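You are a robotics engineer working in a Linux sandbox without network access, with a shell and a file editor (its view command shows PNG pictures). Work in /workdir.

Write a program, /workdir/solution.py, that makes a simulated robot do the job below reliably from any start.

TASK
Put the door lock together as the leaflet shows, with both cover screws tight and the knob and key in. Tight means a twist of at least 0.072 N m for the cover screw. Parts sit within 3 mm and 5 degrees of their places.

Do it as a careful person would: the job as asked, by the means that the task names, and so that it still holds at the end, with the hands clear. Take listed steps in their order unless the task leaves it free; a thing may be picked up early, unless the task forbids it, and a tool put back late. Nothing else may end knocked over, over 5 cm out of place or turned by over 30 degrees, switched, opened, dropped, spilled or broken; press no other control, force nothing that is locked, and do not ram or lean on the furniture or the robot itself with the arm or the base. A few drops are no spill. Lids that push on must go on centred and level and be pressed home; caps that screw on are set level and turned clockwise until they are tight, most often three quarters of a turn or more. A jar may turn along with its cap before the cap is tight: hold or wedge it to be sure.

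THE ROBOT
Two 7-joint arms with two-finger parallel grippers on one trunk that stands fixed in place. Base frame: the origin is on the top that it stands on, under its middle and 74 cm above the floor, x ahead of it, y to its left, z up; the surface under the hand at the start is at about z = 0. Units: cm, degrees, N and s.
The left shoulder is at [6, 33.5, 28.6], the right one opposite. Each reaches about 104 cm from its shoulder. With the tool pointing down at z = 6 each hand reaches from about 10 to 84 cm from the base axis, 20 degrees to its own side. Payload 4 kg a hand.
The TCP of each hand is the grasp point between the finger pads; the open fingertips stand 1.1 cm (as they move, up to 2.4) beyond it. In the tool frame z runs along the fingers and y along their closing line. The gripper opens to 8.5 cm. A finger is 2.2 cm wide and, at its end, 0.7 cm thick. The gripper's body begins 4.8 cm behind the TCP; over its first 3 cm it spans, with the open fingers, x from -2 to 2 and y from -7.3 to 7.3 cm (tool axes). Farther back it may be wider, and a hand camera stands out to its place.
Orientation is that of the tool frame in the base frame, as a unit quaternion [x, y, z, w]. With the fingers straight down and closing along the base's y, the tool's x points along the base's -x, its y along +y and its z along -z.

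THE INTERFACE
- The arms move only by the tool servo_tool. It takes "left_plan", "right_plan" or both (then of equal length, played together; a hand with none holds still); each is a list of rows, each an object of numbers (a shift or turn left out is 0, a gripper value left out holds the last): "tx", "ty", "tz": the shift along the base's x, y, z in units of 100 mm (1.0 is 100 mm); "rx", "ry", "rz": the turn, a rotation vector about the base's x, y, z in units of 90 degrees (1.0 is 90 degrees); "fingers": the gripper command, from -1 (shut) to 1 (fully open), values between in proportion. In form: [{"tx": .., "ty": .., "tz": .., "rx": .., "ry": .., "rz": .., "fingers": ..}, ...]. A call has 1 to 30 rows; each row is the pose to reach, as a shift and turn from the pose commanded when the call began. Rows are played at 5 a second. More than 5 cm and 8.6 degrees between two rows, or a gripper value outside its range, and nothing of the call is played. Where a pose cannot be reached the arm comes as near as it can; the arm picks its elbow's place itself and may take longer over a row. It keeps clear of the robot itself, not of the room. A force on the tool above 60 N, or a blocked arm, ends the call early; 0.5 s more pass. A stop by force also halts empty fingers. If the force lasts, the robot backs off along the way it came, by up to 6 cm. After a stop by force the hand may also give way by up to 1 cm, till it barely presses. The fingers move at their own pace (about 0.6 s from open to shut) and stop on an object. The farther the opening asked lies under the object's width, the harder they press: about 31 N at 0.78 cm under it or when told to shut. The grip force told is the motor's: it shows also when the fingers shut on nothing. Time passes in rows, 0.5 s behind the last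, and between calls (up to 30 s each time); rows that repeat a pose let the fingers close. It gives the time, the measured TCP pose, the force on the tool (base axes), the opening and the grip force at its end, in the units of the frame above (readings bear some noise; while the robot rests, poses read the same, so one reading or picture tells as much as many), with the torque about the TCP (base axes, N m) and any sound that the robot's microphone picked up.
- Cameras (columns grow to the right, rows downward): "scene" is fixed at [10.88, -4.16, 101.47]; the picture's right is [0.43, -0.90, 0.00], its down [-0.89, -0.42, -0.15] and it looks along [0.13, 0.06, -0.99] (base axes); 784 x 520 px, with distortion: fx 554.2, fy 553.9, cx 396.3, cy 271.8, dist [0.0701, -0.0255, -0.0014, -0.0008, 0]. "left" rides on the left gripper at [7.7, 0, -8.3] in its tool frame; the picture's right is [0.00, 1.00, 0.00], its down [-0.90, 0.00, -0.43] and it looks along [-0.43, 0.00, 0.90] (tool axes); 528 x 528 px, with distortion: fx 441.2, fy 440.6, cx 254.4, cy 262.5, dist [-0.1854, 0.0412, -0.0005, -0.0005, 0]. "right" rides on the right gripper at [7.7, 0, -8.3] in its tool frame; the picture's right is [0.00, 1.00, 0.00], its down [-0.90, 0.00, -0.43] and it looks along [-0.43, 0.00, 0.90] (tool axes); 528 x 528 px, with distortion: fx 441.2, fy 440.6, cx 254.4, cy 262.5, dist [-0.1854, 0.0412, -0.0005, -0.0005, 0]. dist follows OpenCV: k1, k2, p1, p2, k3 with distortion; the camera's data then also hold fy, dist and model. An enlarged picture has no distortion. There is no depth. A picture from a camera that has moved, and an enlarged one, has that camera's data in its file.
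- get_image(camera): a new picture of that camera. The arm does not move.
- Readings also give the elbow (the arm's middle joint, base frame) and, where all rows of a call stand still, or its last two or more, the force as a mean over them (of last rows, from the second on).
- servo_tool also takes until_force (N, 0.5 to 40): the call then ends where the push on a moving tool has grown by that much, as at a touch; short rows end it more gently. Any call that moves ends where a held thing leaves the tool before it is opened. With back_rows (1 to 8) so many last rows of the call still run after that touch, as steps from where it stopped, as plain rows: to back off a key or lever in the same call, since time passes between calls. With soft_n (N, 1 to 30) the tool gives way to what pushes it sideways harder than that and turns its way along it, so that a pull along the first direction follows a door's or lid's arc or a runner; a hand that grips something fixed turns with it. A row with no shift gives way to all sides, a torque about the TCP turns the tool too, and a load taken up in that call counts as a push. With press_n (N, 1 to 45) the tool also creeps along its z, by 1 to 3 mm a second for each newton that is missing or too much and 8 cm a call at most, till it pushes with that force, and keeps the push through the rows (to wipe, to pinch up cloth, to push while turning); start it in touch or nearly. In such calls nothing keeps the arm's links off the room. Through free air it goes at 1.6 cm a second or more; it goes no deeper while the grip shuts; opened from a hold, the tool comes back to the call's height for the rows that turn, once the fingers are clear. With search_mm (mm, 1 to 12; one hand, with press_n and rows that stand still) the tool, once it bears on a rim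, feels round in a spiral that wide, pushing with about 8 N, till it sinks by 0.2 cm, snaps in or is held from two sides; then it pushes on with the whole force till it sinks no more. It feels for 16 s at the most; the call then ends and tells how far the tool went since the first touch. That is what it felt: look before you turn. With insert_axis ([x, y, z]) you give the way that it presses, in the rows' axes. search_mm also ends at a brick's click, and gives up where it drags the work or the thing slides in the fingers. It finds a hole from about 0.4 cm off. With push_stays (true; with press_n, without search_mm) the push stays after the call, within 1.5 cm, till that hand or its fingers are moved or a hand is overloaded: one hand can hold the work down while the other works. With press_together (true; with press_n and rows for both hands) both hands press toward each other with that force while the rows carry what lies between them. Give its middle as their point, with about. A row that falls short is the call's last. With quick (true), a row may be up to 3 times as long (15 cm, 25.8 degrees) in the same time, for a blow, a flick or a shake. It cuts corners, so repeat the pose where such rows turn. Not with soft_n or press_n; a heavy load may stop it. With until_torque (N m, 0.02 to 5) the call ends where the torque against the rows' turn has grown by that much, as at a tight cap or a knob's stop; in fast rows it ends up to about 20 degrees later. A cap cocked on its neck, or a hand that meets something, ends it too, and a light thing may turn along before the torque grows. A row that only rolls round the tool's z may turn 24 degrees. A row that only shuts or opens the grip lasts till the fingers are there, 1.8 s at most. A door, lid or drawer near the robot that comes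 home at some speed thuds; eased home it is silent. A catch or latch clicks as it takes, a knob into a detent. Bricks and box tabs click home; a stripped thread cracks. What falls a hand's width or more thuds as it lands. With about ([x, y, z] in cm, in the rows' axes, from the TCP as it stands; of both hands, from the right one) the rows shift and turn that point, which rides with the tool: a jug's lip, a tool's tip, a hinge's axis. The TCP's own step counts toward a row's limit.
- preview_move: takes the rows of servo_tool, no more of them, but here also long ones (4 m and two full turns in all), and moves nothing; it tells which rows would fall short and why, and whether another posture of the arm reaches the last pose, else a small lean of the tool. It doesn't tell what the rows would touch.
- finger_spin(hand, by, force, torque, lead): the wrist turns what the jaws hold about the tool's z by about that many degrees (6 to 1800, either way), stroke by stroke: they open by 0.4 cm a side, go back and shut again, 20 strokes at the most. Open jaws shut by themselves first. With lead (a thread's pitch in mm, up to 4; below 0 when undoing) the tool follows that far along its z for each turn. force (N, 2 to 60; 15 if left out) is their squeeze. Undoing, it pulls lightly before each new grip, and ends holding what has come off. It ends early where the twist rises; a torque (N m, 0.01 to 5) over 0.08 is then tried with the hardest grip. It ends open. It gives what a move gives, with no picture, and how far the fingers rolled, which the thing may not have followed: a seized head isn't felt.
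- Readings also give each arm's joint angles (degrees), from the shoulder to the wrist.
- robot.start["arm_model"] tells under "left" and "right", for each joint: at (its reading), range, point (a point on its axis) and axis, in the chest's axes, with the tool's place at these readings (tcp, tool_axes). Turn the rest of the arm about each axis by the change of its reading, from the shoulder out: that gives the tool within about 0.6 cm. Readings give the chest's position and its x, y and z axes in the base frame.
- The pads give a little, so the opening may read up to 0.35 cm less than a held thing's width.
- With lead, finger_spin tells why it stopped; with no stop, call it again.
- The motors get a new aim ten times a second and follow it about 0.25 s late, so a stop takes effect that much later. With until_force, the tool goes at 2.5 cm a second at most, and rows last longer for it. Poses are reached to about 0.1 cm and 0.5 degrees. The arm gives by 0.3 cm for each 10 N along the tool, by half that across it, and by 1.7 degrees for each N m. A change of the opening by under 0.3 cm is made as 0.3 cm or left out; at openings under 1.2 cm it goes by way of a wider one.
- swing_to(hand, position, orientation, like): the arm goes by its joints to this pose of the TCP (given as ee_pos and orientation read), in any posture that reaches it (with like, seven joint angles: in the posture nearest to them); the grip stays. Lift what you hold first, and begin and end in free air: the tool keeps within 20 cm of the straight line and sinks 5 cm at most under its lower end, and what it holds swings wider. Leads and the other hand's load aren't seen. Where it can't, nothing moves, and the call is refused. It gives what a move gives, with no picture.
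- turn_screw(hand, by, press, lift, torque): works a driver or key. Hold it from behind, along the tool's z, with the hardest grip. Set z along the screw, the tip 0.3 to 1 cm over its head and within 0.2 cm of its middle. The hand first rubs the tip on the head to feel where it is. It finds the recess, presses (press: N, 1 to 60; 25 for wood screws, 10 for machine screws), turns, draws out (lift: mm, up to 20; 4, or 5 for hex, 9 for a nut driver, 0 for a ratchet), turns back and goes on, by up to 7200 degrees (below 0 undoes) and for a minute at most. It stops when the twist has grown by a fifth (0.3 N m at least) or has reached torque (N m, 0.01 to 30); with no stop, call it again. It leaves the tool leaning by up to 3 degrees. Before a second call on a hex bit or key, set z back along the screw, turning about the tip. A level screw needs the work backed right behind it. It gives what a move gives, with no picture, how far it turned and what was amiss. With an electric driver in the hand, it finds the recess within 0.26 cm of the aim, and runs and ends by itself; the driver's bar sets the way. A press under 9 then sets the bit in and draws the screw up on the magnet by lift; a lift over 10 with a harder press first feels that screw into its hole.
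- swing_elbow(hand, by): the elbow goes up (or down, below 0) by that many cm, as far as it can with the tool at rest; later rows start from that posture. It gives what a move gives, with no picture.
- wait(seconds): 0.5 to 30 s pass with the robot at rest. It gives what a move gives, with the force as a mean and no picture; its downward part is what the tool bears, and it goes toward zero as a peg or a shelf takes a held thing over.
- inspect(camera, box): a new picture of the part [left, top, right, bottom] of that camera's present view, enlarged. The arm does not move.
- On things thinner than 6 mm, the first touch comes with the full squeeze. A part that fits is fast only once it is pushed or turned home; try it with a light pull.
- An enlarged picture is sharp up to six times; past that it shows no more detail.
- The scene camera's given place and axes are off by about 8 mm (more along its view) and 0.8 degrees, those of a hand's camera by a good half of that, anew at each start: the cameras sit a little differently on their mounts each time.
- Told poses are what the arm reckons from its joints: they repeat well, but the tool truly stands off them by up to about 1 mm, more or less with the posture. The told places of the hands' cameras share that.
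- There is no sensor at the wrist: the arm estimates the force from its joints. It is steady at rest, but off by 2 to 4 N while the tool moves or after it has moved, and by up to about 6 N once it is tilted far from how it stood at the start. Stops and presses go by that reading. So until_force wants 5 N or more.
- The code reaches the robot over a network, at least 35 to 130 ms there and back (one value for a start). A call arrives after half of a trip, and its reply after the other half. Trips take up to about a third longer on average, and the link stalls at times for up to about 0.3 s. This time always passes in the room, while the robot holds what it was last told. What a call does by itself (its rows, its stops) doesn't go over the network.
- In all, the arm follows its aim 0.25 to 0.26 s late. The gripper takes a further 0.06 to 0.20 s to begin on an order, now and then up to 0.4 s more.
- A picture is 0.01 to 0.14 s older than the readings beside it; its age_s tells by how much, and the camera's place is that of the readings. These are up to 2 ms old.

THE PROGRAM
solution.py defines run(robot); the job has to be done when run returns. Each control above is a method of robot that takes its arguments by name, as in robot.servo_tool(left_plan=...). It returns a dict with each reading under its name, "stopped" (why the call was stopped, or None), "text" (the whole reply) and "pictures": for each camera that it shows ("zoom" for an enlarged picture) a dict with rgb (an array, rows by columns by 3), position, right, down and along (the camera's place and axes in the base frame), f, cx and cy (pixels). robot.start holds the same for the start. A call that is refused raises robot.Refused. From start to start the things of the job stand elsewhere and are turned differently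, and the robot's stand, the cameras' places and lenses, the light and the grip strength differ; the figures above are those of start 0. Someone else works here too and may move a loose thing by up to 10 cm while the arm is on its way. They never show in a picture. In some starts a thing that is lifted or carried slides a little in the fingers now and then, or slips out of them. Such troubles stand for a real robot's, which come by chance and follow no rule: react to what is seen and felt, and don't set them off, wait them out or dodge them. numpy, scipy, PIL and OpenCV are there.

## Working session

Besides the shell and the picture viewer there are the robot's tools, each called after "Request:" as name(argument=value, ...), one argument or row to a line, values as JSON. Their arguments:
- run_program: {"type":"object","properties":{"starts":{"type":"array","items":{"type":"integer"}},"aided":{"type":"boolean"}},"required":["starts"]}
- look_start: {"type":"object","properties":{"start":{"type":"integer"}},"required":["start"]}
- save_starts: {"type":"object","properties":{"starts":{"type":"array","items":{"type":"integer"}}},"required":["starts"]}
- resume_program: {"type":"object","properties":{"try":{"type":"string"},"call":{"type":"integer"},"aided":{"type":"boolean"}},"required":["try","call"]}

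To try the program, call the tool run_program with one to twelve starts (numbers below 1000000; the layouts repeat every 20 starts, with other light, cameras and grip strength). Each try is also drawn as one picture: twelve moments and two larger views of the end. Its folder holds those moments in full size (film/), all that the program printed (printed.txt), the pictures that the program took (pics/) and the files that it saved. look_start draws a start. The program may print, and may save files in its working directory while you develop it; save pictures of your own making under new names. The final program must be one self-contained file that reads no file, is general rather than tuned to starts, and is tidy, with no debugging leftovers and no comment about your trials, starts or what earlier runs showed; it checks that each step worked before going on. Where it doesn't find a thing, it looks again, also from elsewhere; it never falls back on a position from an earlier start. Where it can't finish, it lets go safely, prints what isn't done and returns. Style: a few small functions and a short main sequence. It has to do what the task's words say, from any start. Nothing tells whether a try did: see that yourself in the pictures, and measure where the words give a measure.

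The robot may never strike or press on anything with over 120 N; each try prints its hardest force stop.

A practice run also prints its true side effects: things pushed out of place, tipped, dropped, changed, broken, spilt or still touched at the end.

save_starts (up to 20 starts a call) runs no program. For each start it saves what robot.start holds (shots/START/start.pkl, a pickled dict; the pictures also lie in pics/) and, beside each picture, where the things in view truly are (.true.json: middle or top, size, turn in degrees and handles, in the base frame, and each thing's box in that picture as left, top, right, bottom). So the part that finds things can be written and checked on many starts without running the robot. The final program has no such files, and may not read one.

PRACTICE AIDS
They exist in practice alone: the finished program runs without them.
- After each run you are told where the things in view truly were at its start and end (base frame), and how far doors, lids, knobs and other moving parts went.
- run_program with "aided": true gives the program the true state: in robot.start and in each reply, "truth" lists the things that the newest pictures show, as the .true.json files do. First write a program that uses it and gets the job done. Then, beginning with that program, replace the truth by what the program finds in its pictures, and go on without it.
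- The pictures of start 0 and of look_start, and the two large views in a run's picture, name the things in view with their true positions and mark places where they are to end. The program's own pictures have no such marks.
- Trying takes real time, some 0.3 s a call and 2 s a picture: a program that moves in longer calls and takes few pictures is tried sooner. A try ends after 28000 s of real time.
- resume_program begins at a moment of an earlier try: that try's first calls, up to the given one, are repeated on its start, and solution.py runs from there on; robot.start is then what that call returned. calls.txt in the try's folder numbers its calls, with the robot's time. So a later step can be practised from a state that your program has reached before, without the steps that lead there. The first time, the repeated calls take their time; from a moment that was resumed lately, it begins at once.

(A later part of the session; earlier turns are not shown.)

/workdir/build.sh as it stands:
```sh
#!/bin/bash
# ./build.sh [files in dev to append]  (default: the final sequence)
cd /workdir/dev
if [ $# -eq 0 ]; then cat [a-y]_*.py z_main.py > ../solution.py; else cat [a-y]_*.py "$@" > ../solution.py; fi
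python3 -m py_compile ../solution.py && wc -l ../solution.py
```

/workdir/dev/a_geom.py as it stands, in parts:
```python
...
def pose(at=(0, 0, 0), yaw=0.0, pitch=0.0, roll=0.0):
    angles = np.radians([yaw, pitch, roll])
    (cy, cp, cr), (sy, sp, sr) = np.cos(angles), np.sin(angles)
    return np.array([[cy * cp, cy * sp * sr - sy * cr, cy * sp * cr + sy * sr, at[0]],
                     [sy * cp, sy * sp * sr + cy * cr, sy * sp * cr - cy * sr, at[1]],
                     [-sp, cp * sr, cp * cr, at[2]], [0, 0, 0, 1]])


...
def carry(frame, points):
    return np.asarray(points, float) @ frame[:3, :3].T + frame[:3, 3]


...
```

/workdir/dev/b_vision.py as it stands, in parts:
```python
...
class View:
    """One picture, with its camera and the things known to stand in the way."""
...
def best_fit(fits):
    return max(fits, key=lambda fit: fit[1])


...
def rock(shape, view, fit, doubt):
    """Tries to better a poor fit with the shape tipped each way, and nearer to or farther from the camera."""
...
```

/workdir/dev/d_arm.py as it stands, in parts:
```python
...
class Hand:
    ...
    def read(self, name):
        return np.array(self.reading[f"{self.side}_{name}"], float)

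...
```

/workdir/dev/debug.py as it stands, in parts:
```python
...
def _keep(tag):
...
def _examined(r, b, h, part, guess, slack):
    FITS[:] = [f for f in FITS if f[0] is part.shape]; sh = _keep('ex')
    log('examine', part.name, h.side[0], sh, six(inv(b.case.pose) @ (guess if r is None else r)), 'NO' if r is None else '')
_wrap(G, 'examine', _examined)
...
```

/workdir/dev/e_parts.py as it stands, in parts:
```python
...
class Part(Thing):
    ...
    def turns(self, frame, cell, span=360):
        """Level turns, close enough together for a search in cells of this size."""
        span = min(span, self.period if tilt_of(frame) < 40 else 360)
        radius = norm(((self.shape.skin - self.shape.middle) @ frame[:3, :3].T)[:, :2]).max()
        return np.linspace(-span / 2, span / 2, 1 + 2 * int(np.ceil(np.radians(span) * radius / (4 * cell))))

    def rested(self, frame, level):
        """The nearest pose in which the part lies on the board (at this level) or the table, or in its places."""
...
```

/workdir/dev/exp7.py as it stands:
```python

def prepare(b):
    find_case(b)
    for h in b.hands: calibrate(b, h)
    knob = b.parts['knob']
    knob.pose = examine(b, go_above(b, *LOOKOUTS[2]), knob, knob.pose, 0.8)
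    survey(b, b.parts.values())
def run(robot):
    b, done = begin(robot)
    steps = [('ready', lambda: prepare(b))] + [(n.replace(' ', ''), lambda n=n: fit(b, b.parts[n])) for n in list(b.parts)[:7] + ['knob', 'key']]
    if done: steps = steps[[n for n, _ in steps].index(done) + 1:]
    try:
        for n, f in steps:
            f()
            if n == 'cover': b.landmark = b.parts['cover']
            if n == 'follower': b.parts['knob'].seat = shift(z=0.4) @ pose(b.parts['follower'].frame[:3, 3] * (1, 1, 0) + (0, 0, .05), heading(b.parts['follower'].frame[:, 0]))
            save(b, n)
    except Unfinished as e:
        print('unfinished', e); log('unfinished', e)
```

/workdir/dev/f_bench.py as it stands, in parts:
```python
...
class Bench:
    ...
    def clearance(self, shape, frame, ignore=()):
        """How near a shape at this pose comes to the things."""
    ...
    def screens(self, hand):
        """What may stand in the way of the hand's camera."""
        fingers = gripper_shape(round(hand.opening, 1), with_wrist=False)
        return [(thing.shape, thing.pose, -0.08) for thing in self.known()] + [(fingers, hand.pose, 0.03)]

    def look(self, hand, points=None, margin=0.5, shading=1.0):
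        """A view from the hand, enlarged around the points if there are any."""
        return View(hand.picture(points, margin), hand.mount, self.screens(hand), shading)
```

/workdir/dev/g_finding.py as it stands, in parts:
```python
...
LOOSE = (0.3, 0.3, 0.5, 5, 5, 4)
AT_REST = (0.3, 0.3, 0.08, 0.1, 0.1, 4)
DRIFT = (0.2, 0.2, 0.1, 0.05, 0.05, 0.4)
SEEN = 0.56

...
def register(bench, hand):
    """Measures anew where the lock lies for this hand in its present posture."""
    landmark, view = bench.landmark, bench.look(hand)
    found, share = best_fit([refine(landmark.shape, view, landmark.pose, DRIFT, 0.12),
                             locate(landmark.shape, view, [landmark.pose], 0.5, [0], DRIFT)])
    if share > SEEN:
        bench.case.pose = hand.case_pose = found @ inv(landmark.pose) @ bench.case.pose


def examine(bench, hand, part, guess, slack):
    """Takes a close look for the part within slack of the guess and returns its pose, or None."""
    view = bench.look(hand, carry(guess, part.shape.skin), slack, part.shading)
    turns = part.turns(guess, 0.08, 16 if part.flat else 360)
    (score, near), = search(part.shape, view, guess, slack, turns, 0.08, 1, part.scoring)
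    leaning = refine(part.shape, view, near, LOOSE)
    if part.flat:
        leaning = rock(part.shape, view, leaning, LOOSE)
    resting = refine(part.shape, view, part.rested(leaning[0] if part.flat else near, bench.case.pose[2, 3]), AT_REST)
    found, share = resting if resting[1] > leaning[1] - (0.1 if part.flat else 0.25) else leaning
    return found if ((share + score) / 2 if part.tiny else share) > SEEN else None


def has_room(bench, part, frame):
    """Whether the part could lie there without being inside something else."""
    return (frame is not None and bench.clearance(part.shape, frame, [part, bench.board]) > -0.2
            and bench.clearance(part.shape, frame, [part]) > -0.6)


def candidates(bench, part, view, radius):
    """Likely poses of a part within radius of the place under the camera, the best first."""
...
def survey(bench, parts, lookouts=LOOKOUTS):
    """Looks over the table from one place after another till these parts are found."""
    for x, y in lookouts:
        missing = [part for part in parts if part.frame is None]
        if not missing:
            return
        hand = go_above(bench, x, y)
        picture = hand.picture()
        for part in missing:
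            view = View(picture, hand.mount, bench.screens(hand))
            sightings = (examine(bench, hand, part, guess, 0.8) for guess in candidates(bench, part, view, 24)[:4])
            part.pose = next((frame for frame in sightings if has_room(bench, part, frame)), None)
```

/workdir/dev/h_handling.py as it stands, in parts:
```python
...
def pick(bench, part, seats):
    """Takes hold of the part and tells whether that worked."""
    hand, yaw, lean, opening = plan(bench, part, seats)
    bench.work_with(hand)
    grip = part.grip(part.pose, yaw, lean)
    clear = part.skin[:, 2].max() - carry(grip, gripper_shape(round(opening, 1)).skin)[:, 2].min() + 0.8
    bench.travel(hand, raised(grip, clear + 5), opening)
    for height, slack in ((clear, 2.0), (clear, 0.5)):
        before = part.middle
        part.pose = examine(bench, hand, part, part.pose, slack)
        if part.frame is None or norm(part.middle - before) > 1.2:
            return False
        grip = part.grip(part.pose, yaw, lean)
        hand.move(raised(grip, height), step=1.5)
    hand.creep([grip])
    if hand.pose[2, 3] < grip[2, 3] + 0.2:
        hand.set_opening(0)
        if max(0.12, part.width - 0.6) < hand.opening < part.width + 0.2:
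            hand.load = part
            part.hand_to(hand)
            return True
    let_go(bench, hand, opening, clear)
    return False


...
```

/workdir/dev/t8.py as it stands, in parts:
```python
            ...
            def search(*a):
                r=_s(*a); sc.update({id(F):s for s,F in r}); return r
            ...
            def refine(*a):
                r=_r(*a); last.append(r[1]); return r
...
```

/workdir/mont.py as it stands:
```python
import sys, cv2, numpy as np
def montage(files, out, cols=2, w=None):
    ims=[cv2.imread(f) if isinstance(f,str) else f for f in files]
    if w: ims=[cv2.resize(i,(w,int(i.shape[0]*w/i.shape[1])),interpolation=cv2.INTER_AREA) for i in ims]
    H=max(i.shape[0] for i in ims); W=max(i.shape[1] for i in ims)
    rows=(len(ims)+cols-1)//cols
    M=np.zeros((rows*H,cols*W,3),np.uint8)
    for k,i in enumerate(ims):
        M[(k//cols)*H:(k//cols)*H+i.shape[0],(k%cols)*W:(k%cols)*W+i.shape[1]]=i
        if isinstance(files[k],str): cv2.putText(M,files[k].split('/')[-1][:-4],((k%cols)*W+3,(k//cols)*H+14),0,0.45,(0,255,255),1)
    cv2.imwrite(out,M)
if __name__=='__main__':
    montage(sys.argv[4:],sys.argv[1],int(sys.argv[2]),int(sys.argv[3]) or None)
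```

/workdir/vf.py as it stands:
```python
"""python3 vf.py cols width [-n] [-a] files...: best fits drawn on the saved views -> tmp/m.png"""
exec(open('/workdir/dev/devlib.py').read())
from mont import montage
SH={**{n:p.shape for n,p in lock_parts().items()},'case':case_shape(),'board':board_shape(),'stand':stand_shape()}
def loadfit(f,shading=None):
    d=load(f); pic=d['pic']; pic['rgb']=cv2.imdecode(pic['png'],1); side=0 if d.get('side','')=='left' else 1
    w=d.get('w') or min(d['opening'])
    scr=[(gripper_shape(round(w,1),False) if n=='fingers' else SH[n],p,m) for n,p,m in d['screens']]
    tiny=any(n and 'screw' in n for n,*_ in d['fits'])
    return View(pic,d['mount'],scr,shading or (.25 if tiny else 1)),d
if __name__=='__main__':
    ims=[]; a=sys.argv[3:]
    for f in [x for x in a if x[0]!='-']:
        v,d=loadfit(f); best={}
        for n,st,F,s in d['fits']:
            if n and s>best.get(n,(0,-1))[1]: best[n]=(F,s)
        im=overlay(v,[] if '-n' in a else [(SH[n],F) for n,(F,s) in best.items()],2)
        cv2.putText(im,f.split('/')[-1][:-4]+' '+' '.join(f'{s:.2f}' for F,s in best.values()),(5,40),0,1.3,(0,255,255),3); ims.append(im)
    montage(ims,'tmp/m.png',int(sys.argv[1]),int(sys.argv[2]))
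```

```bash
cd /workdir && grep -h "examine" runs/013_start6/log.txt runs/013_start2/log.txt | cut -c1-130 | head -120
```

```text
[34] examine knob r 0.25 0.25 13.50 -4.50 0.30 | 0.0 0.0 -0.0 NO
[39] examine dead bolt l 0.54 (17: 0.94) 0.82 -17.06 19.16 -0.92 | -0.9 1.6 -93.2 
[40] examine dead bolt l 0.94 0.94 -16.69 19.06 -0.00 | -0.0 0.1 -93.6 
[41] examine follower l 0.87 0.88 4.53 23.56 -0.02 | 0.0 -0.0 51.9 
[42] examine latch l 0.53 (32: 0.60) 0.59 14.43 16.63 -0.03 | -0.0 -0.0 -162.7 
[43] examine knob l 0.31 0.27 12.08 -2.45 0.00 | 0.0 0.0 7.5 NO
[44] examine knob l 0.85 0.75 11.48 -9.12 -0.00 | 0.0 -0.0 -5.2 
[52] examine screw 1 r 0.31 0.37 -5.23 -5.17 0.19 | 59.1 65.9 -68.0 NO
[53] examine screw 2 r 0.35 0.38 -5.23 -5.17 0.19 | 59.1 65.9 -68.0 NO
[57] examine screw 1 r 0.73 0.74 13.63 -17.05 0.19 | -26.9 78.8 31.0 
[63] examine screw 2 l 0.12 0.19 3.63 3.02 0.19 | 118.1 0.0 -135.8 NO
[69] examine screw 2 r 0.21 0.24 1.30 3.26 0.19 | -0.1 82.0 0.2 NO
[70] examine screw 2 r 0.46 0.51 4.04 -16.93 0.19 | 67.3 60.8 -77.4 NO
[76] examine screw 2 l 0.15 0.15 1.19 3.12 0.19 | -0.0 82.0 0.0 NO
[77] examine screw 2 l 0.11 0.13 3.94 4.68 0.19 | 83.2 48.1 -95.7 NO
[81] examine screw 2 r 0.26 0.32 1.16 3.39 0.19 | -0.1 82.0 0.2 NO
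[86] examine screw 2 l 0.18 0.18 12.47 25.75 0.19 | -105.2 22.3 121.1 NO
[92] examine screw 2 r 0.20 0.20 12.95 -58.49 0.19 | 83.1 48.2 -95.6 NO
[97] examine dead bolt l 0.91 0.89 -16.61 19.01 -0.09 | -0.0 -0.0 -93.4 
[99] examine dead bolt l 0.94 0.90 -16.58 19.00 -0.07 | -0.0 0.0 -93.4 
[118] examine dead bolt l 0.84 0.92 -2.39 -0.07 0.39 | 0.0 -0.0 0.1 
[122] examine lever 1 l 0.82 0.80 4.37 31.03 0.90 | 0.0 -0.0 -0.1 
[124] examine lever 1 l 0.83 0.82 4.38 31.03 0.88 | 0.0 -0.0 -0.0 
[143] examine lever 1 l 0.78 0.78 -2.40 -0.05 0.86 | 0.0 -0.0 -0.2 
[149] examine lever 2 r 0.81 0.81 -1.87 30.98 0.79 | 0.0 0.0 -0.0 
[151] examine lever 2 r 0.84 0.84 -1.86 30.95 0.80 | 0.0 0.0 -0.0 
[170] examine lever 2 r 0.76 0.74 -2.41 0.04 1.16 | 0.0 -0.0 -0.0 
[174] examine lever 3 r 0.80 0.79 -7.95 31.06 0.81 | 0.0 -0.0 -0.2 
[176] examine lever 3 r 0.80 0.80 -7.94 31.04 0.83 | 0.0 -0.0 -0.2 
[195] examine lever 3 r 0.68 (17: 0.80) 0.49 -2.37 0.27 1.89 | -5.5 -8.2 0.3 
[201] examine lever 3 l 0.78 0.76 -2.44 -0.01 1.44 | 0.0 -0.0 0.1 
[203] examine lever 3 l 0.80 0.79 -2.40 0.01 1.46 | 0.0 -0.0 -0.0 
[222] examine lever 3 l 0.76 0.68 -2.41 -0.18 1.40 | 0.0 -0.0 0.3 
[226] examine follower l 0.87 0.85 4.74 23.53 0.01 | 0.0 -0.0 51.1 
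[228] examine follower l 0.87 0.87 4.73 23.50 0.01 | 0.0 -0.0 50.8 
[247] examine follower l 0.85 0.85 2.42 -2.70 0.05 | 0.0 -0.0 0.4 
[253] examine latch r 0.57 (32: 0.67) 0.23 14.45 17.08 0.14 | -2.9 22.6 -162.0 
[255] examine latch r 0.38 (32: 0.55) 0.17 14.45 17.08 0.14 | -2.9 22.6 -162.0 NO
[261] examine latch l 0.84 0.88 14.56 16.58 0.01 | 0.0 -0.0 17.2 
[263] examine latch l 0.81 0.71 14.60 16.61 -0.24 | 1.9 -1.5 17.1 
[265] examine latch l 0.81 0.77 14.62 16.57 0.03 | 0.1 -0.0 17.3 
[33] examine knob r 0.24 0.19 13.50 -4.50 0.30 | 0.0 0.0 -0.0 NO
[38] examine dead bolt l 0.75 0.63 -11.32 13.19 -0.38 | -0.7 0.3 -39.9 
[39] examine follower l 0.00 0.00 -7.88 33.42 0.00 | 0.0 0.0 -20.0 NO
[40] examine follower l 0.32 0.28 -1.74 30.25 0.00 | 0.0 0.0 160.0 NO
[41] examine follower l 0.44 0.44 3.53 15.87 0.00 | -0.0 -0.0 -130.0 NO
[42] examine follower l 0.87 0.86 13.72 30.95 -0.01 | -0.0 0.0 -20.4 
[43] examine latch l 0.47 (32: 0.82) 0.48 13.76 15.98 -0.57 | 7.3 17.3 -178.8 
[44] examine latch l 0.29 (32: 0.45) 0.45 14.98 -5.16 0.00 | 0.0 0.0 180.0 NO
[45] examine latch l 0.50 (32: 0.50) 0.39 15.03 -5.81 0.00 | 0.0 0.0 3.2 NO
[46] examine latch l 0.36 (17: 0.78) 0.57 13.64 16.00 -0.94 | 5.0 2.1 1.5 
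[47] examine screw 1 l 0.69 0.69 12.69 -10.35 0.20 | -0.2 82.0 0.2 
[48] examine screw 2 l 0.50 0.50 15.45 3.30 0.19 | 8.6 81.7 -9.9 NO
[49] examine knob l 1.00 1.00 2.74 15.67 -0.07 | -0.0 0.0 75.0 
[53] examine latch l 0.77 0.74 13.38 15.76 0.01 | -0.0 -0.0 0.1 
[61] examine screw 2 r 0.37 0.40 3.92 -14.59 0.19 | -0.0 82.0 0.0 NO
[67] examine screw 2 l 0.15 0.21 3.54 3.15 0.19 | -118.1 0.0 135.8 NO
[68] examine screw 2 l 0.15 0.19 -0.71 2.97 0.19 | -51.0 70.2 58.6 NO
[74] examine screw 2 r 0.31 0.15 1.41 3.29 0.19 | -0.0 82.0 0.0 NO
[75] examine screw 2 r 0.36 0.48 -0.86 6.07 0.19 | 42.6 73.9 -49.0 NO
[80] examine screw 2 l 0.14 0.20 1.22 3.11 0.19 | 0.0 82.0 -0.0 NO
[81] examine screw 2 l 0.34 0.37 13.69 19.37 0.19 | -67.4 60.7 77.5 NO
[94] examine screw 2 r 0.23 0.21 20.99 -63.58 0.19 | -34.2 76.8 39.4 NO
[97] examine dead bolt r 0.83 0.53 -11.40 12.69 -0.39 | -1.8 0.0 -40.2 
[99] examine dead bolt r 0.83 0.70 -11.39 12.69 -0.21 | -1.3 0.6 -40.6 
[130] examine dead bolt r 0.88 0.87 -2.34 -0.01 0.45 | -0.0 -0.0 0.3 
[136] examine lever 1 l 0.80 0.80 4.39 30.96 0.87 | 0.0 0.0 -0.1 
[138] examine lever 1 l 0.81 0.80 4.40 30.94 0.88 | 0.0 0.0 -0.0 
[157] examine lever 1 l 0.75 (17: 0.77) 0.77 -2.35 0.01 0.87 | -0.0 -0.0 0.1 
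[163] examine lever 2 r 0.75 (17: 0.76) 0.75 -1.84 31.03 1.02 | 0.0 0.0 0.0 
[165] examine lever 2 r 0.76 0.76 -1.85 31.01 0.90 | 0.0 -0.0 0.0 
[184] examine lever 2 r 0.70 (32: 0.72) 0.69 -2.37 -0.00 1.16 | 0.0 0.0 0.3 
```

```bash
cd /workdir && python3 - <<'EOF'
s=open('dev/g_finding.py').read()
a=s.index('def examine('); b=s.index('def has_room')
s=s[:a]+'''def recognise(bench, part, view, guess, slack, span):
    """The part's pose within slack and a span of turns from the guess, and how well the picture bears it out."""
    def at_rest(frame):
        return refine(part.shape, view, part.rested(frame, bench.case.pose[2, 3]), AT_REST)

    (score, near), = search(part.shape, view, guess, slack, part.turns(guess, 0.08, span), 0.08, 1, part.scoring)
    resting, leaning = at_rest(near), refine(part.shape, view, near, LOOSE)
    if part.flat and max(resting[1], leaning[1]) < CLEARLY_SEEN:
        leaning = rock(part.shape, view, leaning, LOOSE)
    if part.flat:
        resting = best_fit([resting, at_rest(leaning[0])])
    found, share = resting if resting[1] > leaning[1] - (0.1 if part.flat else 0.25) else leaning
    return found, (share + score) / 2 + 0.06 if part.tiny else share


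def examine(bench, hand, part, guess, slack):
    """Takes a close look for the part within slack of the guess and returns its pose, or None."""
    view = bench.look(hand, carry(guess, part.shape.skin), slack, part.shading)
    fit = recognise(bench, part, view, guess, slack, 16 if part.flat else 360)
    if part.flat and fit[1] < CLEARLY_SEEN:
        fit = best_fit([fit, recognise(bench, part, view, guess, slack + 1, 360)])
    return fit[0] if fit[1] > SEEN else None


'''+s[b:]
s=s.replace('SEEN = 0.56','SEEN, CLEARLY_SEEN = 0.62, 0.72').replace('    if share > SEEN:\n        bench.case.pose = hand.case_pose = found','    if share > 0.55:\n        bench.case.pose = hand.case_pose = found')
open('dev/g_finding.py','w').write(s)
EOF
./build.sh debug.py exp7.py
```

```text
1322 ../solution.py
```

Request:
resume_program(
  try="013_start6",
  call=247,
  aided=true,
)

```text
start 6: the program ran to its end; ended at 451 s after 12 calls; force stops 0; side effects: none; picture: runs/015_start6/film.png
truly, at the start (base frame, cm): dead bolt middle [21.5, 12.3, 1.9], turned 177.0 degrees; lock lever middle [26.0, 26.2, 2.0], turned -90.0 degrees; lock lever middle [32.2, 26.2, 2.0], turned -90.0 degrees; lock lever middle [38.4, 26.2, 2.0], turned -90.0 degrees; latch follower middle [38.6, 17.0, 2.2], turned -39.0 degrees; spring latch middle [47.2, 14.2, 1.9], turned -73.0 degrees; lock cover middle [28.0, -26.0, 2.9], turned -90.0 degrees; door knob middle [45.5, -15.6, 4.8], turned -5.0 degrees; door key middle [47.7, -2.5, 4.8], turned -90.0 degrees; cover screw middle [48.5, -22.8, 1.3], turned -79.0 degrees; cover screw middle [51.7, -0.6, 1.3], turned 41.0 degrees; electric cross screwdriver middle [46.9, -31.5, 16.9], turned -90.0 degrees; way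 bar (green end pushed in: it drives in; red: o middle [46.4, -31.5, 11.8], slid to 0.5 (shut -0.5, open 0.5); lock leaflet middle [63.7, -6.5, 13.3], turned -90.0 degrees; lock work board middle [36.5, -6.5, 2.3], turned -90.0 degrees; lock case middle [34.0, -6.5, 2.5], turned -90.0 degrees
truly, at the end (base frame, cm): dead bolt middle [31.6, -2.5, 2.3], turned -90.0 degrees; lock lever middle [31.5, -4.9, 2.6], turned -90.0 degrees; lock lever middle [31.5, -4.8, 2.3], turned -90.0 degrees; lock lever middle [31.6, -4.9, 2.0], turned -90.0 degrees; latch follower middle [36.4, -9.3, 2.3], turned -90.0 degrees; spring latch middle [47.2, 14.2, 1.9], turned -72.0 degrees; lock cover middle [28.0, -26.0, 2.9], turned -90.0 degrees; door knob middle [45.5, -15.6, 4.8], turned -5.0 degrees; door key middle [47.7, -2.5, 4.8], turned -90.0 degrees; cover screw middle [48.5, -22.8, 1.3], turned -79.0 degrees; cover screw middle [51.7, -0.6, 1.3], turned 41.0 degrees; lock leaflet middle [63.7, -6.5, 13.3], turned -90.0 degrees; lock work board middle [36.5, -6.5, 2.3], turned -90.0 degrees; lock case middle [33.9, -6.5, 2.5], turned -90.0 degrees; electric cross screwdriver shaft middle [47.0, -31.5, 6.5], turned to -0.0 degrees (shut 0.0, open 360.0); tool block middle [47.0, -31.5, 4.5], turned -90.0 degrees
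truly, parts that move: way bar (green end pushed in: it drives in; red: o slides from -5 (shut) to 5 (open) mm: 5 at the start, 5 to 5 on the way, 5 at the end; electric cross screwdriver shaft turns from 0 (shut) to 360 (open) degrees: -0 at the start, -0 to -0 on the way, -0 at the end
unfinished no hand can get at the latch
```

```bash
cd /workdir && cut -c1-200 runs/015_start6/log.txt; python3 vf.py 3 1400 runs/015_start6/fits/*_ex0.pkl runs/013_start6/fits/042_ex0.pkl
```

```text
[247] PLAN latch right [107.6   0.    2.2]
[253] examine latch r 0.48 (66: 0.65) 0.48 14.36 17.06 -0.60 | -1.3 4.4 -162.5 
[255] examine latch r 0.28 (66: 0.77) 0.26 14.30 17.25 -0.67 | -0.3 13.8 -163.6 
[257]   STOP servo_tool stopped in row 5 (right hand): the force on the tool changed by as much as was asked; the 
[257] creep 2.34 False left [0.05 0.   1.91] F [-0.7 -1.   1.9]
[259] pick False w [2.24, 2.21]
[259] unfinished no hand can get at the latch
```

View /workdir/tmp/m.png

```text
read_image /workdir/tmp/m.png failed: ret.returncode=1, ret.stderr=b'convert: the picture is 4200x1400 pixels; each side may be at most 4096\n'
```

```bash
cd /workdir && python3 vf.py 3 600 runs/015_start6/fits/*_ex0.pkl runs/013_start6/fits/042_ex0.pkl
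```

```text
(no output)
```

View /workdir/tmp/m.png

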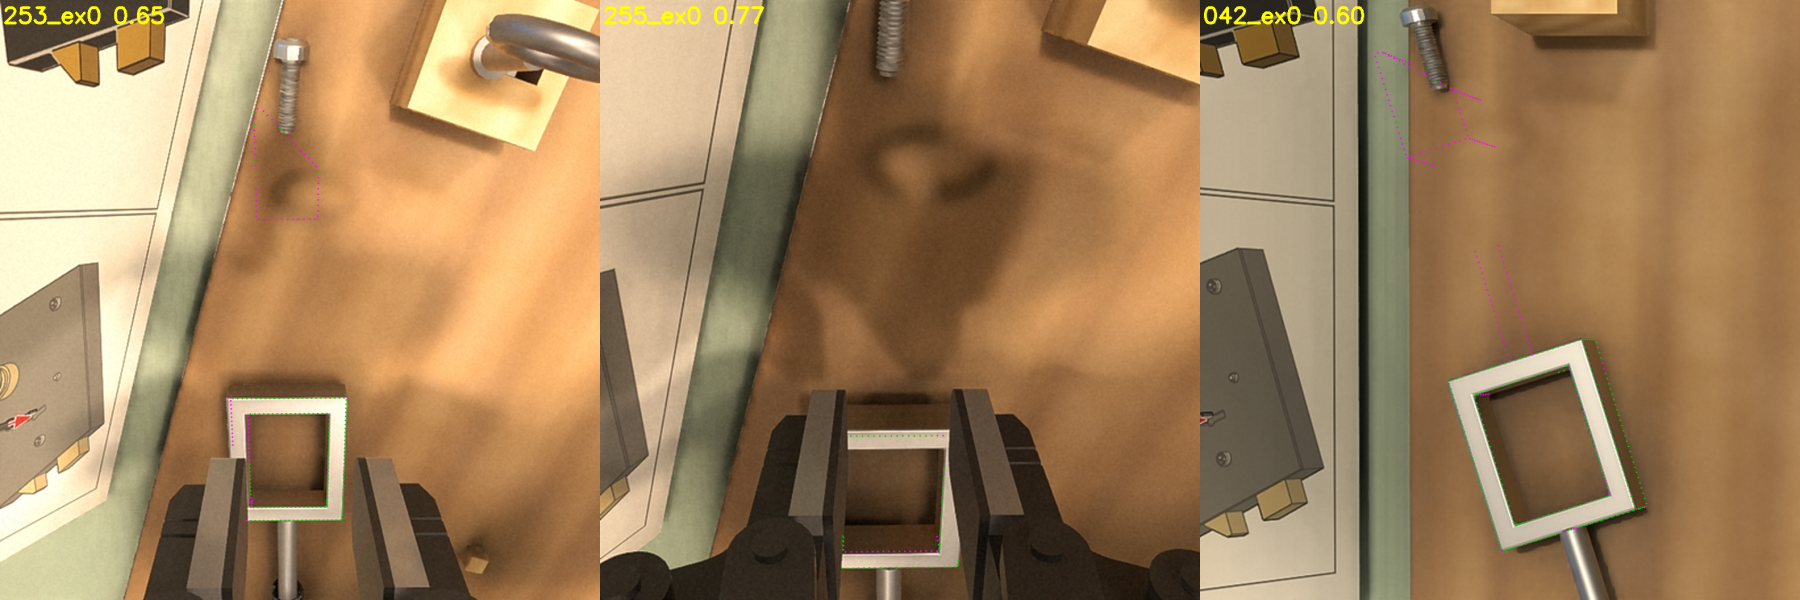

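```bash
cd /workdir && python3 - <<'EOF'
s=open('dev/g_finding.py').read()
s=s.replace('''    """Takes a close look for the part within slack of the guess and returns its pose, or None."""''','''    """Takes a close look for the part within slack of the guess: its pose, or None, and how clearly it was seen."""''')
s=s.replace('''    return fit[0] if fit[1] > SEEN else None
''','''    return fit if fit[1] > SEEN and has_room(bench, part, fit[0]) else (None, 0.0)
''')
s=s.replace('''    return (frame is not None and bench.clearance(part.shape, frame, [part, bench.board]) > -0.2
            and bench.clearance(part.shape, frame, [part]) > -0.6)''','''    return (bench.clearance(part.shape, frame, [part, bench.board]) > -0.4
            and bench.clearance(part.shape, frame, [part]) > -0.6)''')
s=s.replace('''            view = View(picture, hand.mount, bench.screens(hand))
            sightings = (examine(bench, hand, part, guess, 0.8) for guess in candidates(bench, part, view, 24)[:4])
            part.pose = next((frame for frame in sightings if has_room(bench, part, frame)), None)
''','''            sighting = (None, 0.0)
            for guess in candidates(bench, part, View(picture, hand.mount, bench.screens(hand)), 24)[:4]:
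                if sighting[1] < CLEARLY_SEEN:
                    sighting = best_fit([sighting, examine(bench, hand, part, guess, 0.8)])
            part.pose = sighting[0]
''')
open('dev/g_finding.py','w').write(s)
s=open('dev/h_handling.py').read()
s=s.replace('part.pose = examine(','part.pose, _ = examine(')
open('dev/h_handling.py','w').write(s)
s=open('dev/exp7.py').read()
s=s.replace('knob.pose = examine(','knob.pose, _ = examine(').replace("    try:\n","    if done == 'follower': b.parts['latch'].frame = None\n    try:\n")
open('dev/exp7.py','w').write(s)
s=open('dev/debug.py').read()
s=s.replace("sh = _keep('ex')\n","sh = _keep('ex'); r, q = r\n").replace("'NO' if r is None else '')","'NO' if r is None else '%.2f' % q)")
open('dev/debug.py','w').write(s)
EOF
./build.sh debug.py exp7.py
```

```text
1325 ../solution.py
```

Request:
resume_program(
  try="013_start6",
  call=247,
  aided=true,
)

```text
start 6: the program ran to its end; ended at 559 s after 125 calls; force stops 0; side effects: lock knob is still touched; picture: runs/016_start6/film.png
truly, at the start (base frame, cm): dead bolt middle [21.5, 12.3, 1.9], turned 177.0 degrees; lock lever middle [26.0, 26.2, 2.0], turned -90.0 degrees; lock lever middle [32.2, 26.2, 2.0], turned -90.0 degrees; lock lever middle [38.4, 26.2, 2.0], turned -90.0 degrees; latch follower middle [38.6, 17.0, 2.2], turned -39.0 degrees; spring latch middle [47.2, 14.2, 1.9], turned -73.0 degrees; lock cover middle [28.0, -26.0, 2.9], turned -90.0 degrees; door knob middle [45.5, -15.6, 4.8], turned -5.0 degrees; door key middle [47.7, -2.5, 4.8], turned -90.0 degrees; cover screw middle [48.5, -22.8, 1.3], turned -79.0 degrees; cover screw middle [51.7, -0.6, 1.3], turned 41.0 degrees; electric cross screwdriver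 middle [46.9, -31.5, 16.9], turned -90.0 degrees; way bar (green end pushed in: it drives in; red: o middle [46.4, -31.5, 11.8], slid to 0.5 (shut -0.5, open 0.5); lock leaflet middle [63.7, -6.5, 13.3], turned -90.0 degrees; lock work board middle [36.5, -6.5, 2.3], turned -90.0 degrees; lock case middle [34.0, -6.5, 2.5], turned -90.0 degrees
truly, at the end (base frame, cm): dead bolt middle [31.6, -2.5, 2.3], turned -90.0 degrees; latch follower middle [36.3, -9.2, 2.3], turned -90.0 degrees; spring latch middle [36.4, -4.2, 2.3], turned -90.0 degrees; lock cover middle [33.9, -6.5, 4.0], turned -89.0 degrees; door knob middle [36.4, -9.2, 8.6], turned 0.0 degrees; door key middle [47.7, -2.5, 4.8], turned -90.0 degrees; cover screw middle [48.5, -22.8, 1.3], turned -79.0 degrees; cover screw middle [51.7, -0.6, 1.3], turned 41.0 degrees; lock case middle [33.9, -6.5, 2.5], turned -90.0 degrees; lock work board middle [36.5, -6.5, 2.3], turned -90.0 degrees; way bar (green end pushed in: it drives in; red: o middle [46.4, -31.5, 11.8], slid to 0.5 (shut -0.5, open 0.5); electric cross screwdriver shaft middle [47.0, -31.5, 6.5], turned to -0.0 degrees (shut 0.0, open 360.0); electric cross screwdriver middle [46.9, -31.5, 16.9], turned -90.0 degrees; tool block middle [47.0, -31.5, 4.5], turned -90.0 degrees; lock leaflet middle [63.7, -6.5, 13.3], turned -90.0 degrees; cross screwdriver middle [34.0, -41.5, 2.5], turned 0.0 degrees
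truly, parts that move: way bar (green end pushed in: it drives in; red: o slides from -5 (shut) to 5 (open) mm: 5 at the start, 5 to 5 on the way, 5 at the end; electric cross screwdriver shaft turns from 0 (shut) to 360 (open) degrees: -0 at the start, -0 to -0 on the way, -0 at the end
unfinished the knob does not go in
```

```bash
cd /workdir && cut -c1-330 runs/016_start6/log.txt
```

```text
[252] examine latch l 0.89 (3: 0.89) 0.89 14.57 16.59 -0.01 | 0.0 -0.0 17.3 0.89
[252] PLAN latch left [107.5   0.    2.2]
[254] examine latch l 0.65 (3: 0.81) 0.68 14.57 16.63 -0.24 | 1.8 -0.9 17.1 0.81
[256] examine latch l 0.78 (3: 0.82) 0.77 14.56 16.54 0.06 | 0.0 -0.0 17.0 0.78
[258] creep 2.23 True left [ 0.03 -0.02 -0.01] F [-1.1  0.1 -0.7]
[259] pick True w [0.67, 2.69]
[261]  reg 0.83 0.83 0.01 -0.00 0.03 | -0.0 -0.0 0.0
[262] measure 0.72 0.82 hand 0.07 0.04 -0.01 | -0.3 0.2 0.4  off 0.18 -0.79 2.91 | -0.1 0.2 0.2 w 0.67 
[265]  reg 0.81 0.81 -0.02 0.01 -0.02 | -0.0 -0.0 -0.0
[266] measure 0.80 0.81 hand 0.01 -0.03 -0.01 | 0.1 0.0 0.1  off 0.16 -0.83 1.33 | 0.4 -0.1 -0.2 w 0.67 
[269] creep 1.34 True left [ 0.07 -0.05  0.04] F [-0.9 -2.5 -2.1]
[270]  reg 0.84 0.84 -0.00 0.02 0.03 | -0.0 -0.0 0.0
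[271] measure 0.78 0.81 hand -0.05 0.04 -0.01 | 0.3 -0.1 -0.0  off -0.01 -0.04 0.05 | 0.0 0.3 -0.2 w 0.67 
[274]  reg 0.82 0.82 0.00 -0.03 -0.02 | 0.0 -0.0 -0.0
[275] examine latch l 0.77 (3: 0.77) 0.77 2.39 -2.01 0.42 | 0.1 -0.0 -0.5 0.77
[275] ===== latch t 450.2
[275] PLAN cover left [41.9  0.   4.2]
[279] examine cover l 0.94 (3: 0.95) 0.93 -6.01 -19.46 1.16 | 0.0 -0.0 -0.2 0.94
[281] examine cover l 0.90 (3: 0.90) 0.90 -6.01 -19.45 1.16 | 0.1 -0.0 -0.2 0.90
[283] creep 1.65 True left [-0.05  0.04  0.03] F [-1.1 -2.1 -0.3]
[284] pick True w [2.53, 2.69]
[286]  reg 0.81 0.79 -0.00 -0.02 -0.01 | 0.0 -0.0 0.2
[287] measure 0.53 (56: 0.87) 0.18 hand -0.05 0.15 0.02 | 0.3 0.1 -0.3  off -0.00 0.13 2.18 | 0.0 0.2 -0.7 w 2.53 
[290]  reg 0.87 0.89 0.59 0.04 0.02 | -0.0 0.0 -0.0
[291] measure 0.82 0.84 hand 0.00 -0.03 -0.03 | -0.3 -0.2 -0.1  off -0.67 -0.06 0.63 | -0.1 -0.1 -0.1 w 2.53 
[294]   STOP servo_tool stopped in row 3 (left hand): the force on the tool changed by as much as was asked; the c
[294] creep 0.74 False left [ 0.05 -0.04  0.5 ] F [-0.9 -2.  -2. ]
[295]  reg 0.33 0.93 -0.18 0.07 -0.01 | 0.0 0.0 -0.4
[296] measure 0.90 0.91 hand 0.01 0.03 0.00 | -0.9 0.7 -0.8  off 0.21 -0.07 0.56 | -0.4 0.7 0.1 w 2.53 
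[298]  reg 0.93 0.82 -0.02 -0.02 -0.05 | 0.0 -0.0 0.0
[299] measure 0.90 0.91 hand 0.00 -0.01 0.02 | 0.1 0.1 0.0  off 0.24 -0.05 0.80 | -0.4 0.8 0.1 w 2.53 
[302]  reg 0.83 0.79 -0.01 -0.00 -0.00 | 0.0 0.0 0.0
[303] measure 0.90 0.91 hand 0.03 -0.00 0.01 | -0.3 -0.0 -0.2  off -0.01 -0.07 0.65 | -0.6 -0.0 -0.2 w 2.53 
[306]   STOP servo_tool stopped in row 3 (left hand): the force on the tool changed by as much as was asked; the c
[306] creep 0.71 False left [ 0.08 -0.07  0.59] F [-0.5 -3.  -0.6]
[307]  reg 0.55 0.59 -0.38 -0.02 0.03 | 0.0 0.0 -0.1
[308] measure 0.80 0.86 hand -0.05 -0.01 0.02 | -1.5 2.0 -0.5  off 0.41 -0.06 0.61 | -1.4 2.0 -0.6 w 2.53 
[310]  reg 0.83 0.71 0.02 -0.02 0.07 | 0.0 0.0 0.1
[311] measure 0.88 0.86 hand 0.01 0.01 -0.02 | 0.1 -0.0 -0.0  off 0.35 0.00 0.61 | -1.4 1.8 -0.7 w 2.53 
[314]  reg 0.84 0.82 -0.14 0.00 0.07 | -0.0 -0.0 0.1
[315] measure 0.86 0.87 hand -0.03 0.03 -0.01 | -0.2 0.1 -0.2  off 0.15 0.13 0.61 | -0.2 -0.1 -0.5 w 2.53 
[318] creep 0.65 True left [0.01 0.09 0.08] F [-0.8 -1.6 -4.2]
[319]  reg 0.65 0.79 0.13 -0.03 -0.08 | 0.0 0.0 -0.0
[320] measure 0.83 0.81 hand 0.06 -0.04 -0.04 | -0.0 -0.4 0.0  off -0.06 0.07 0.15 | -0.2 -0.3 0.0 w 2.53 
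[323]  reg 0.65 0.69 -0.02 0.03 -0.00 | -0.0 0.0 0.1
[324] examine cover l 0.92 (3: 0.92) 0.92 -0.02 0.01 2.24 | -0.0 -0.1 0.4 0.92
[324] ===== cover t 493.3
[324] PLAN knob right [300.    0.    6.4]
[330] examine knob r 0.91 0.97 11.60 -9.11 0.15 | -0.0 -0.1 36.1 0.91
[332] examine knob r 0.67 0.77 11.61 -9.11 0.06 | 0.0 -0.1 -3.4 0.67
[334] creep 3.57 True left [-0.1  -0.06 -0.05] F [ 0.5 -0.2  0.5]
[335] pick True w [3.07, 4.67]
[337]  reg 0.81 0.81 -0.00 0.03 0.07 | -0.0 0.0 0.0
[338] measure 0.54 (72: 0.70) 0.15 hand -0.10 -0.07 -0.01 | -0.3 0.5 4.3  off -0.05 -0.08 4.80 | -0.0 0.5 4.2 w 4.67 
[341]  reg 0.82 0.82 0.02 0.00 -0.00 | -0.0 0.0 -0.0
[342] measure 0.49 (18: 0.74) 0.53 hand 0.03 0.04 0.02 | 1.0 -0.4 -4.9  off -0.01 0.00 3.42 | 1.0 -0.5 -5.1 w 4.67 
[345] creep 3.35 True left [ 0.02 -0.06  0.02] F [ 0.  -0.1  0.1]
[346]  reg 0.74 0.74 -0.00 0.01 -0.01 | -0.0 0.0 -0.0
[347] measure 0.64 (72: 0.77) 0.23 hand 0.02 0.09 -0.01 | 0.5 -0.4 35.0  off 0.04 0.02 0.04 | 0.5 -0.4 35.1 w 4.67 
[349]  reg 0.84 0.84 -0.02 0.00 0.03 | -0.0 0.0 0.0
[350] measure 0.67 (18: 0.80) 0.65 hand -0.11 -0.03 -0.01 | -0.5 0.3 -34.9  off -0.03 -0.05 3.37 | 0.0 -0.1 0.2 w 4.67 
[353]  reg 0.85 0.85 -0.00 -0.01 -0.03 | -0.0 0.0 0.0
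[354] measure 0.61 (18: 0.80) 0.67 hand 0.02 -0.01 -0.00 | 0.1 -0.1 -4.4  off 0.01 0.03 3.36 | 0.1 -0.1 -4.2 w 4.67 
[357] creep 3.35 True left [ 0.02 -0.07  0.  ] F [-0.1  0.9 -0.1]
[358]  reg 0.82 0.82 -0.00 0.00 0.01 | -0.0 0.0 -0.1
[359] measure 0.72 (18: 0.73) 0.70 hand 0.11 -0.11 0.04 | -1.4 -1.5 -5.0  off 0.12 -0.13 0.05 | -1.1 -1.4 -4.9 w 4.67 
[361]  reg 0.84 0.84 -0.01 -0.02 0.02 | -0.0 0.0 0.0
[362] measure 0.54 (18: 0.75) 0.60 hand -0.15 0.08 0.03 | 1.0 0.8 14.3  off 0.01 0.06 3.48 | -0.2 -0.4 9.4 w 4.67 
[365]  reg 0.86 0.86 0.00 0.03 0.01 | -0.0 0.0 -0.0
[366] measure 0.62 (18: 0.77) 0.63 hand 0.02 0.03 0.03 | -0.0 -0.0 -5.5  off 0.08 -0.04 3.34 | -0.0 -0.1 -5.3 w 4.67 
[369] creep 3.35 True left [ 0.02 -0.    0.03] F [-0.4  0.3 -0.7]
[370]  reg 0.82 0.82 0.02 -0.02 -0.02 | -0.0 0.0 -0.1
[371] measure 0.69 (18: 0.75) 0.73 hand 0.02 -0.08 -0.02 | -0.7 -0.4 -15.0  off 0.03 -0.07 0.07 | -0.8 -0.4 -15.1 w 4.67 
[372] unfinished the knob does not go in
```

```bash
cd /workdir && F=runs/016_start6/fits; python3 vf.py 3 600 $F/286_rg0.pkl $F/290_rg0.pkl $F/291_me0.pkl $F/338_me0.pkl $F/342_me0.pkl $F/350_me0.pkl
```

```text
(no output)
```

View /workdir/tmp/m.png

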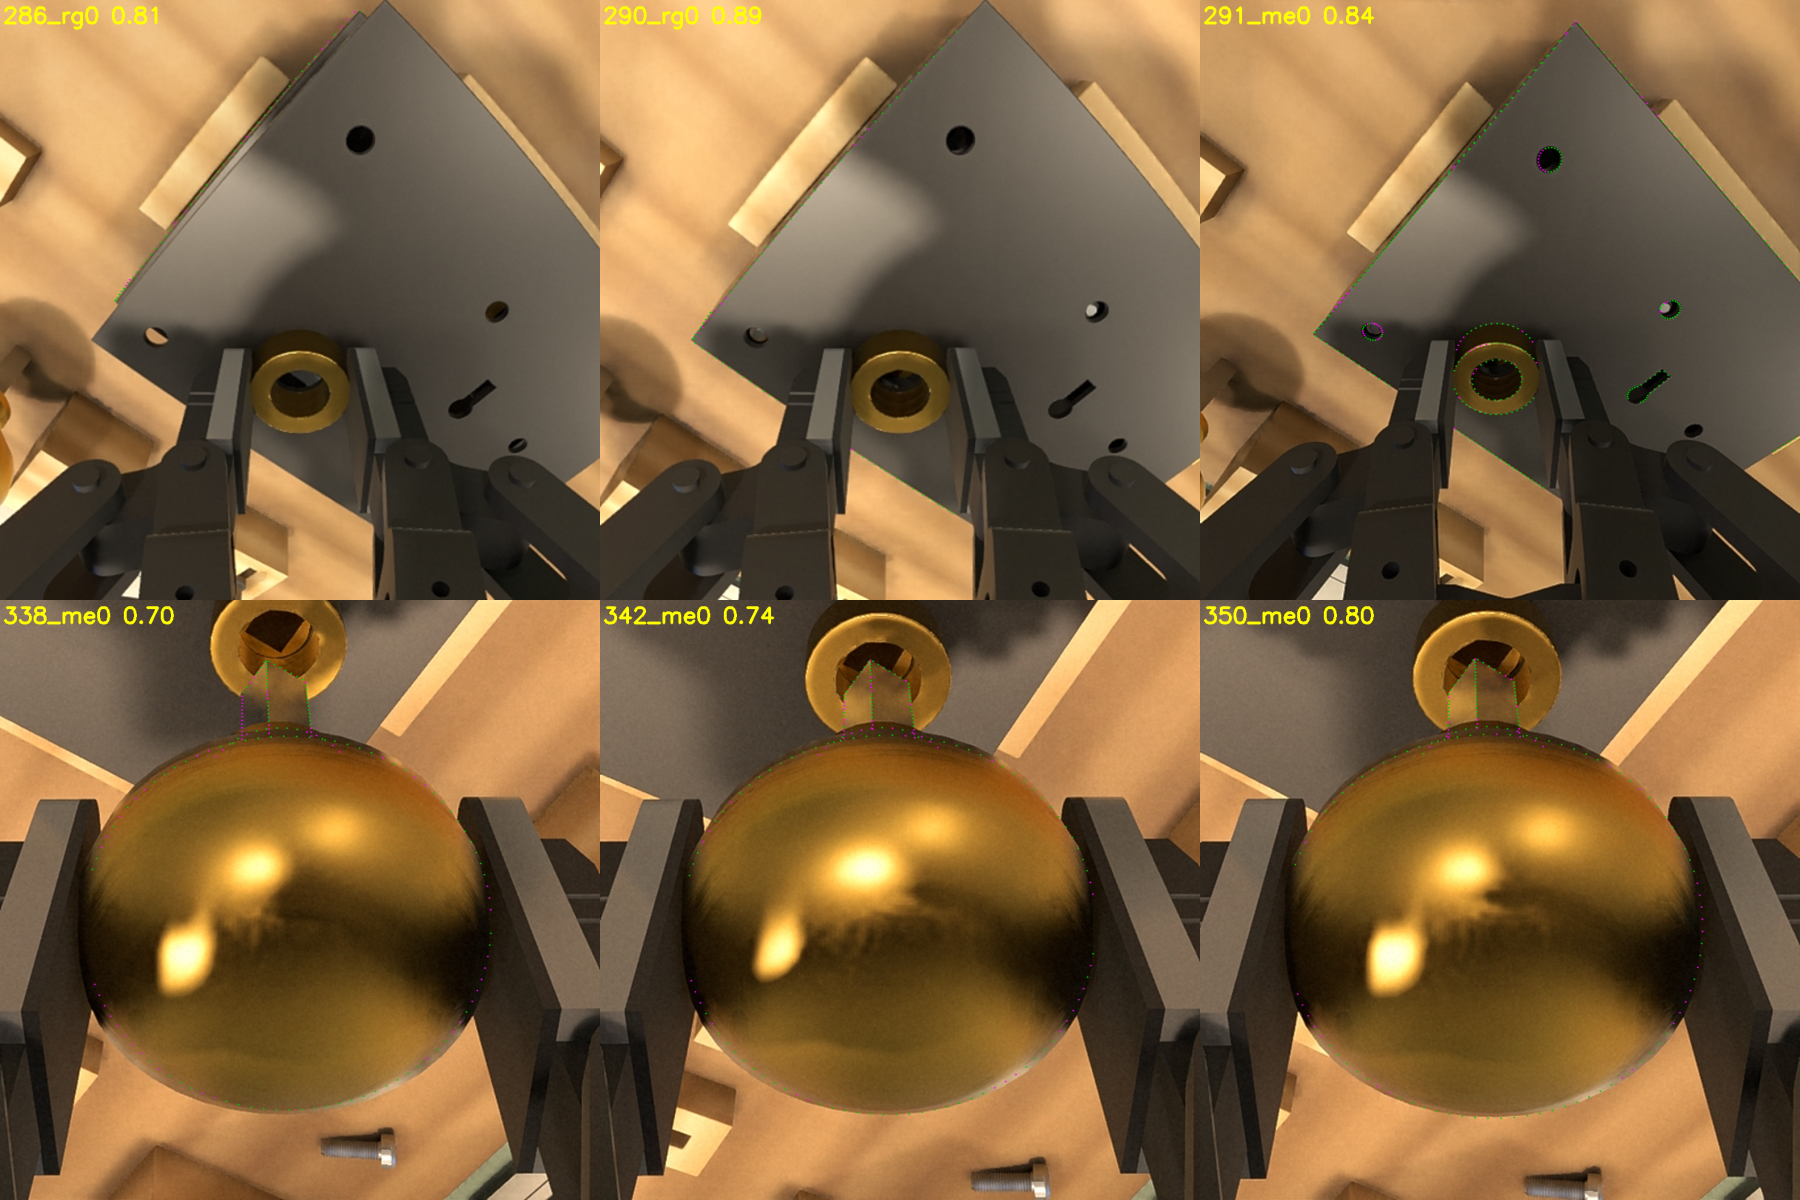

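```bash
cd /workdir && cat dev/t10.py
```

```text
exec(open('/workdir/dev/devlib.py').read())
import time
def layout(k):
    T=truths(k); b=Bench(FakeRobot(k)); key=[t for t in T if t['name']=='door key'][0]['centre']
    b.lay_out(shift(round(key[0]-13.7),round((key[1]-4)*2)/2,1)); n=1
    for t in T:
        nm={'dead bolt':'dead bolt','spring latch':'latch','latch follower':'follower','door knob':'knob','cover screw':'screw'}.get(t['name'])
        if not nm: continue
        if nm=='screw': nm=f'screw {n}'; n+=1
        p=b.parts[nm]; R=pose(yaw=t['yaw']+90)@p.rests[0]; c=np.array(t['centre'])
        p.pose=shift(*(c-carry(R,p.shape.middle)))@R
        if nm!='dead bolt': p.pose=p.rested(p.pose,1.0)
        elif t['tilt']>2: p.pose=raised(p.pose,.5)
    return b
if __name__=='__main__':
  for k in range(20):
    b=layout(k); o=[]; t=time.time()
    for p in b.parts.values():
        if p.frame is None: continue
        try:
            h,yaw,lean,w=plan(b,p,p.seats()); T=p.grip(p.pose,yaw,lean)
            o.append(f"{p.name[:2]}:{h.side[0]}{lean or ''}{'!' if w<p.width+1 else ''}/{effort(h,T):.2f}".replace('/0.70','').replace('/0.','/'))
        except Unfinished: o.append(p.name[:3]+':NONE')
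        p.frame=p.seat
    print(k,' '.join(o),round(time.time()-t))
```

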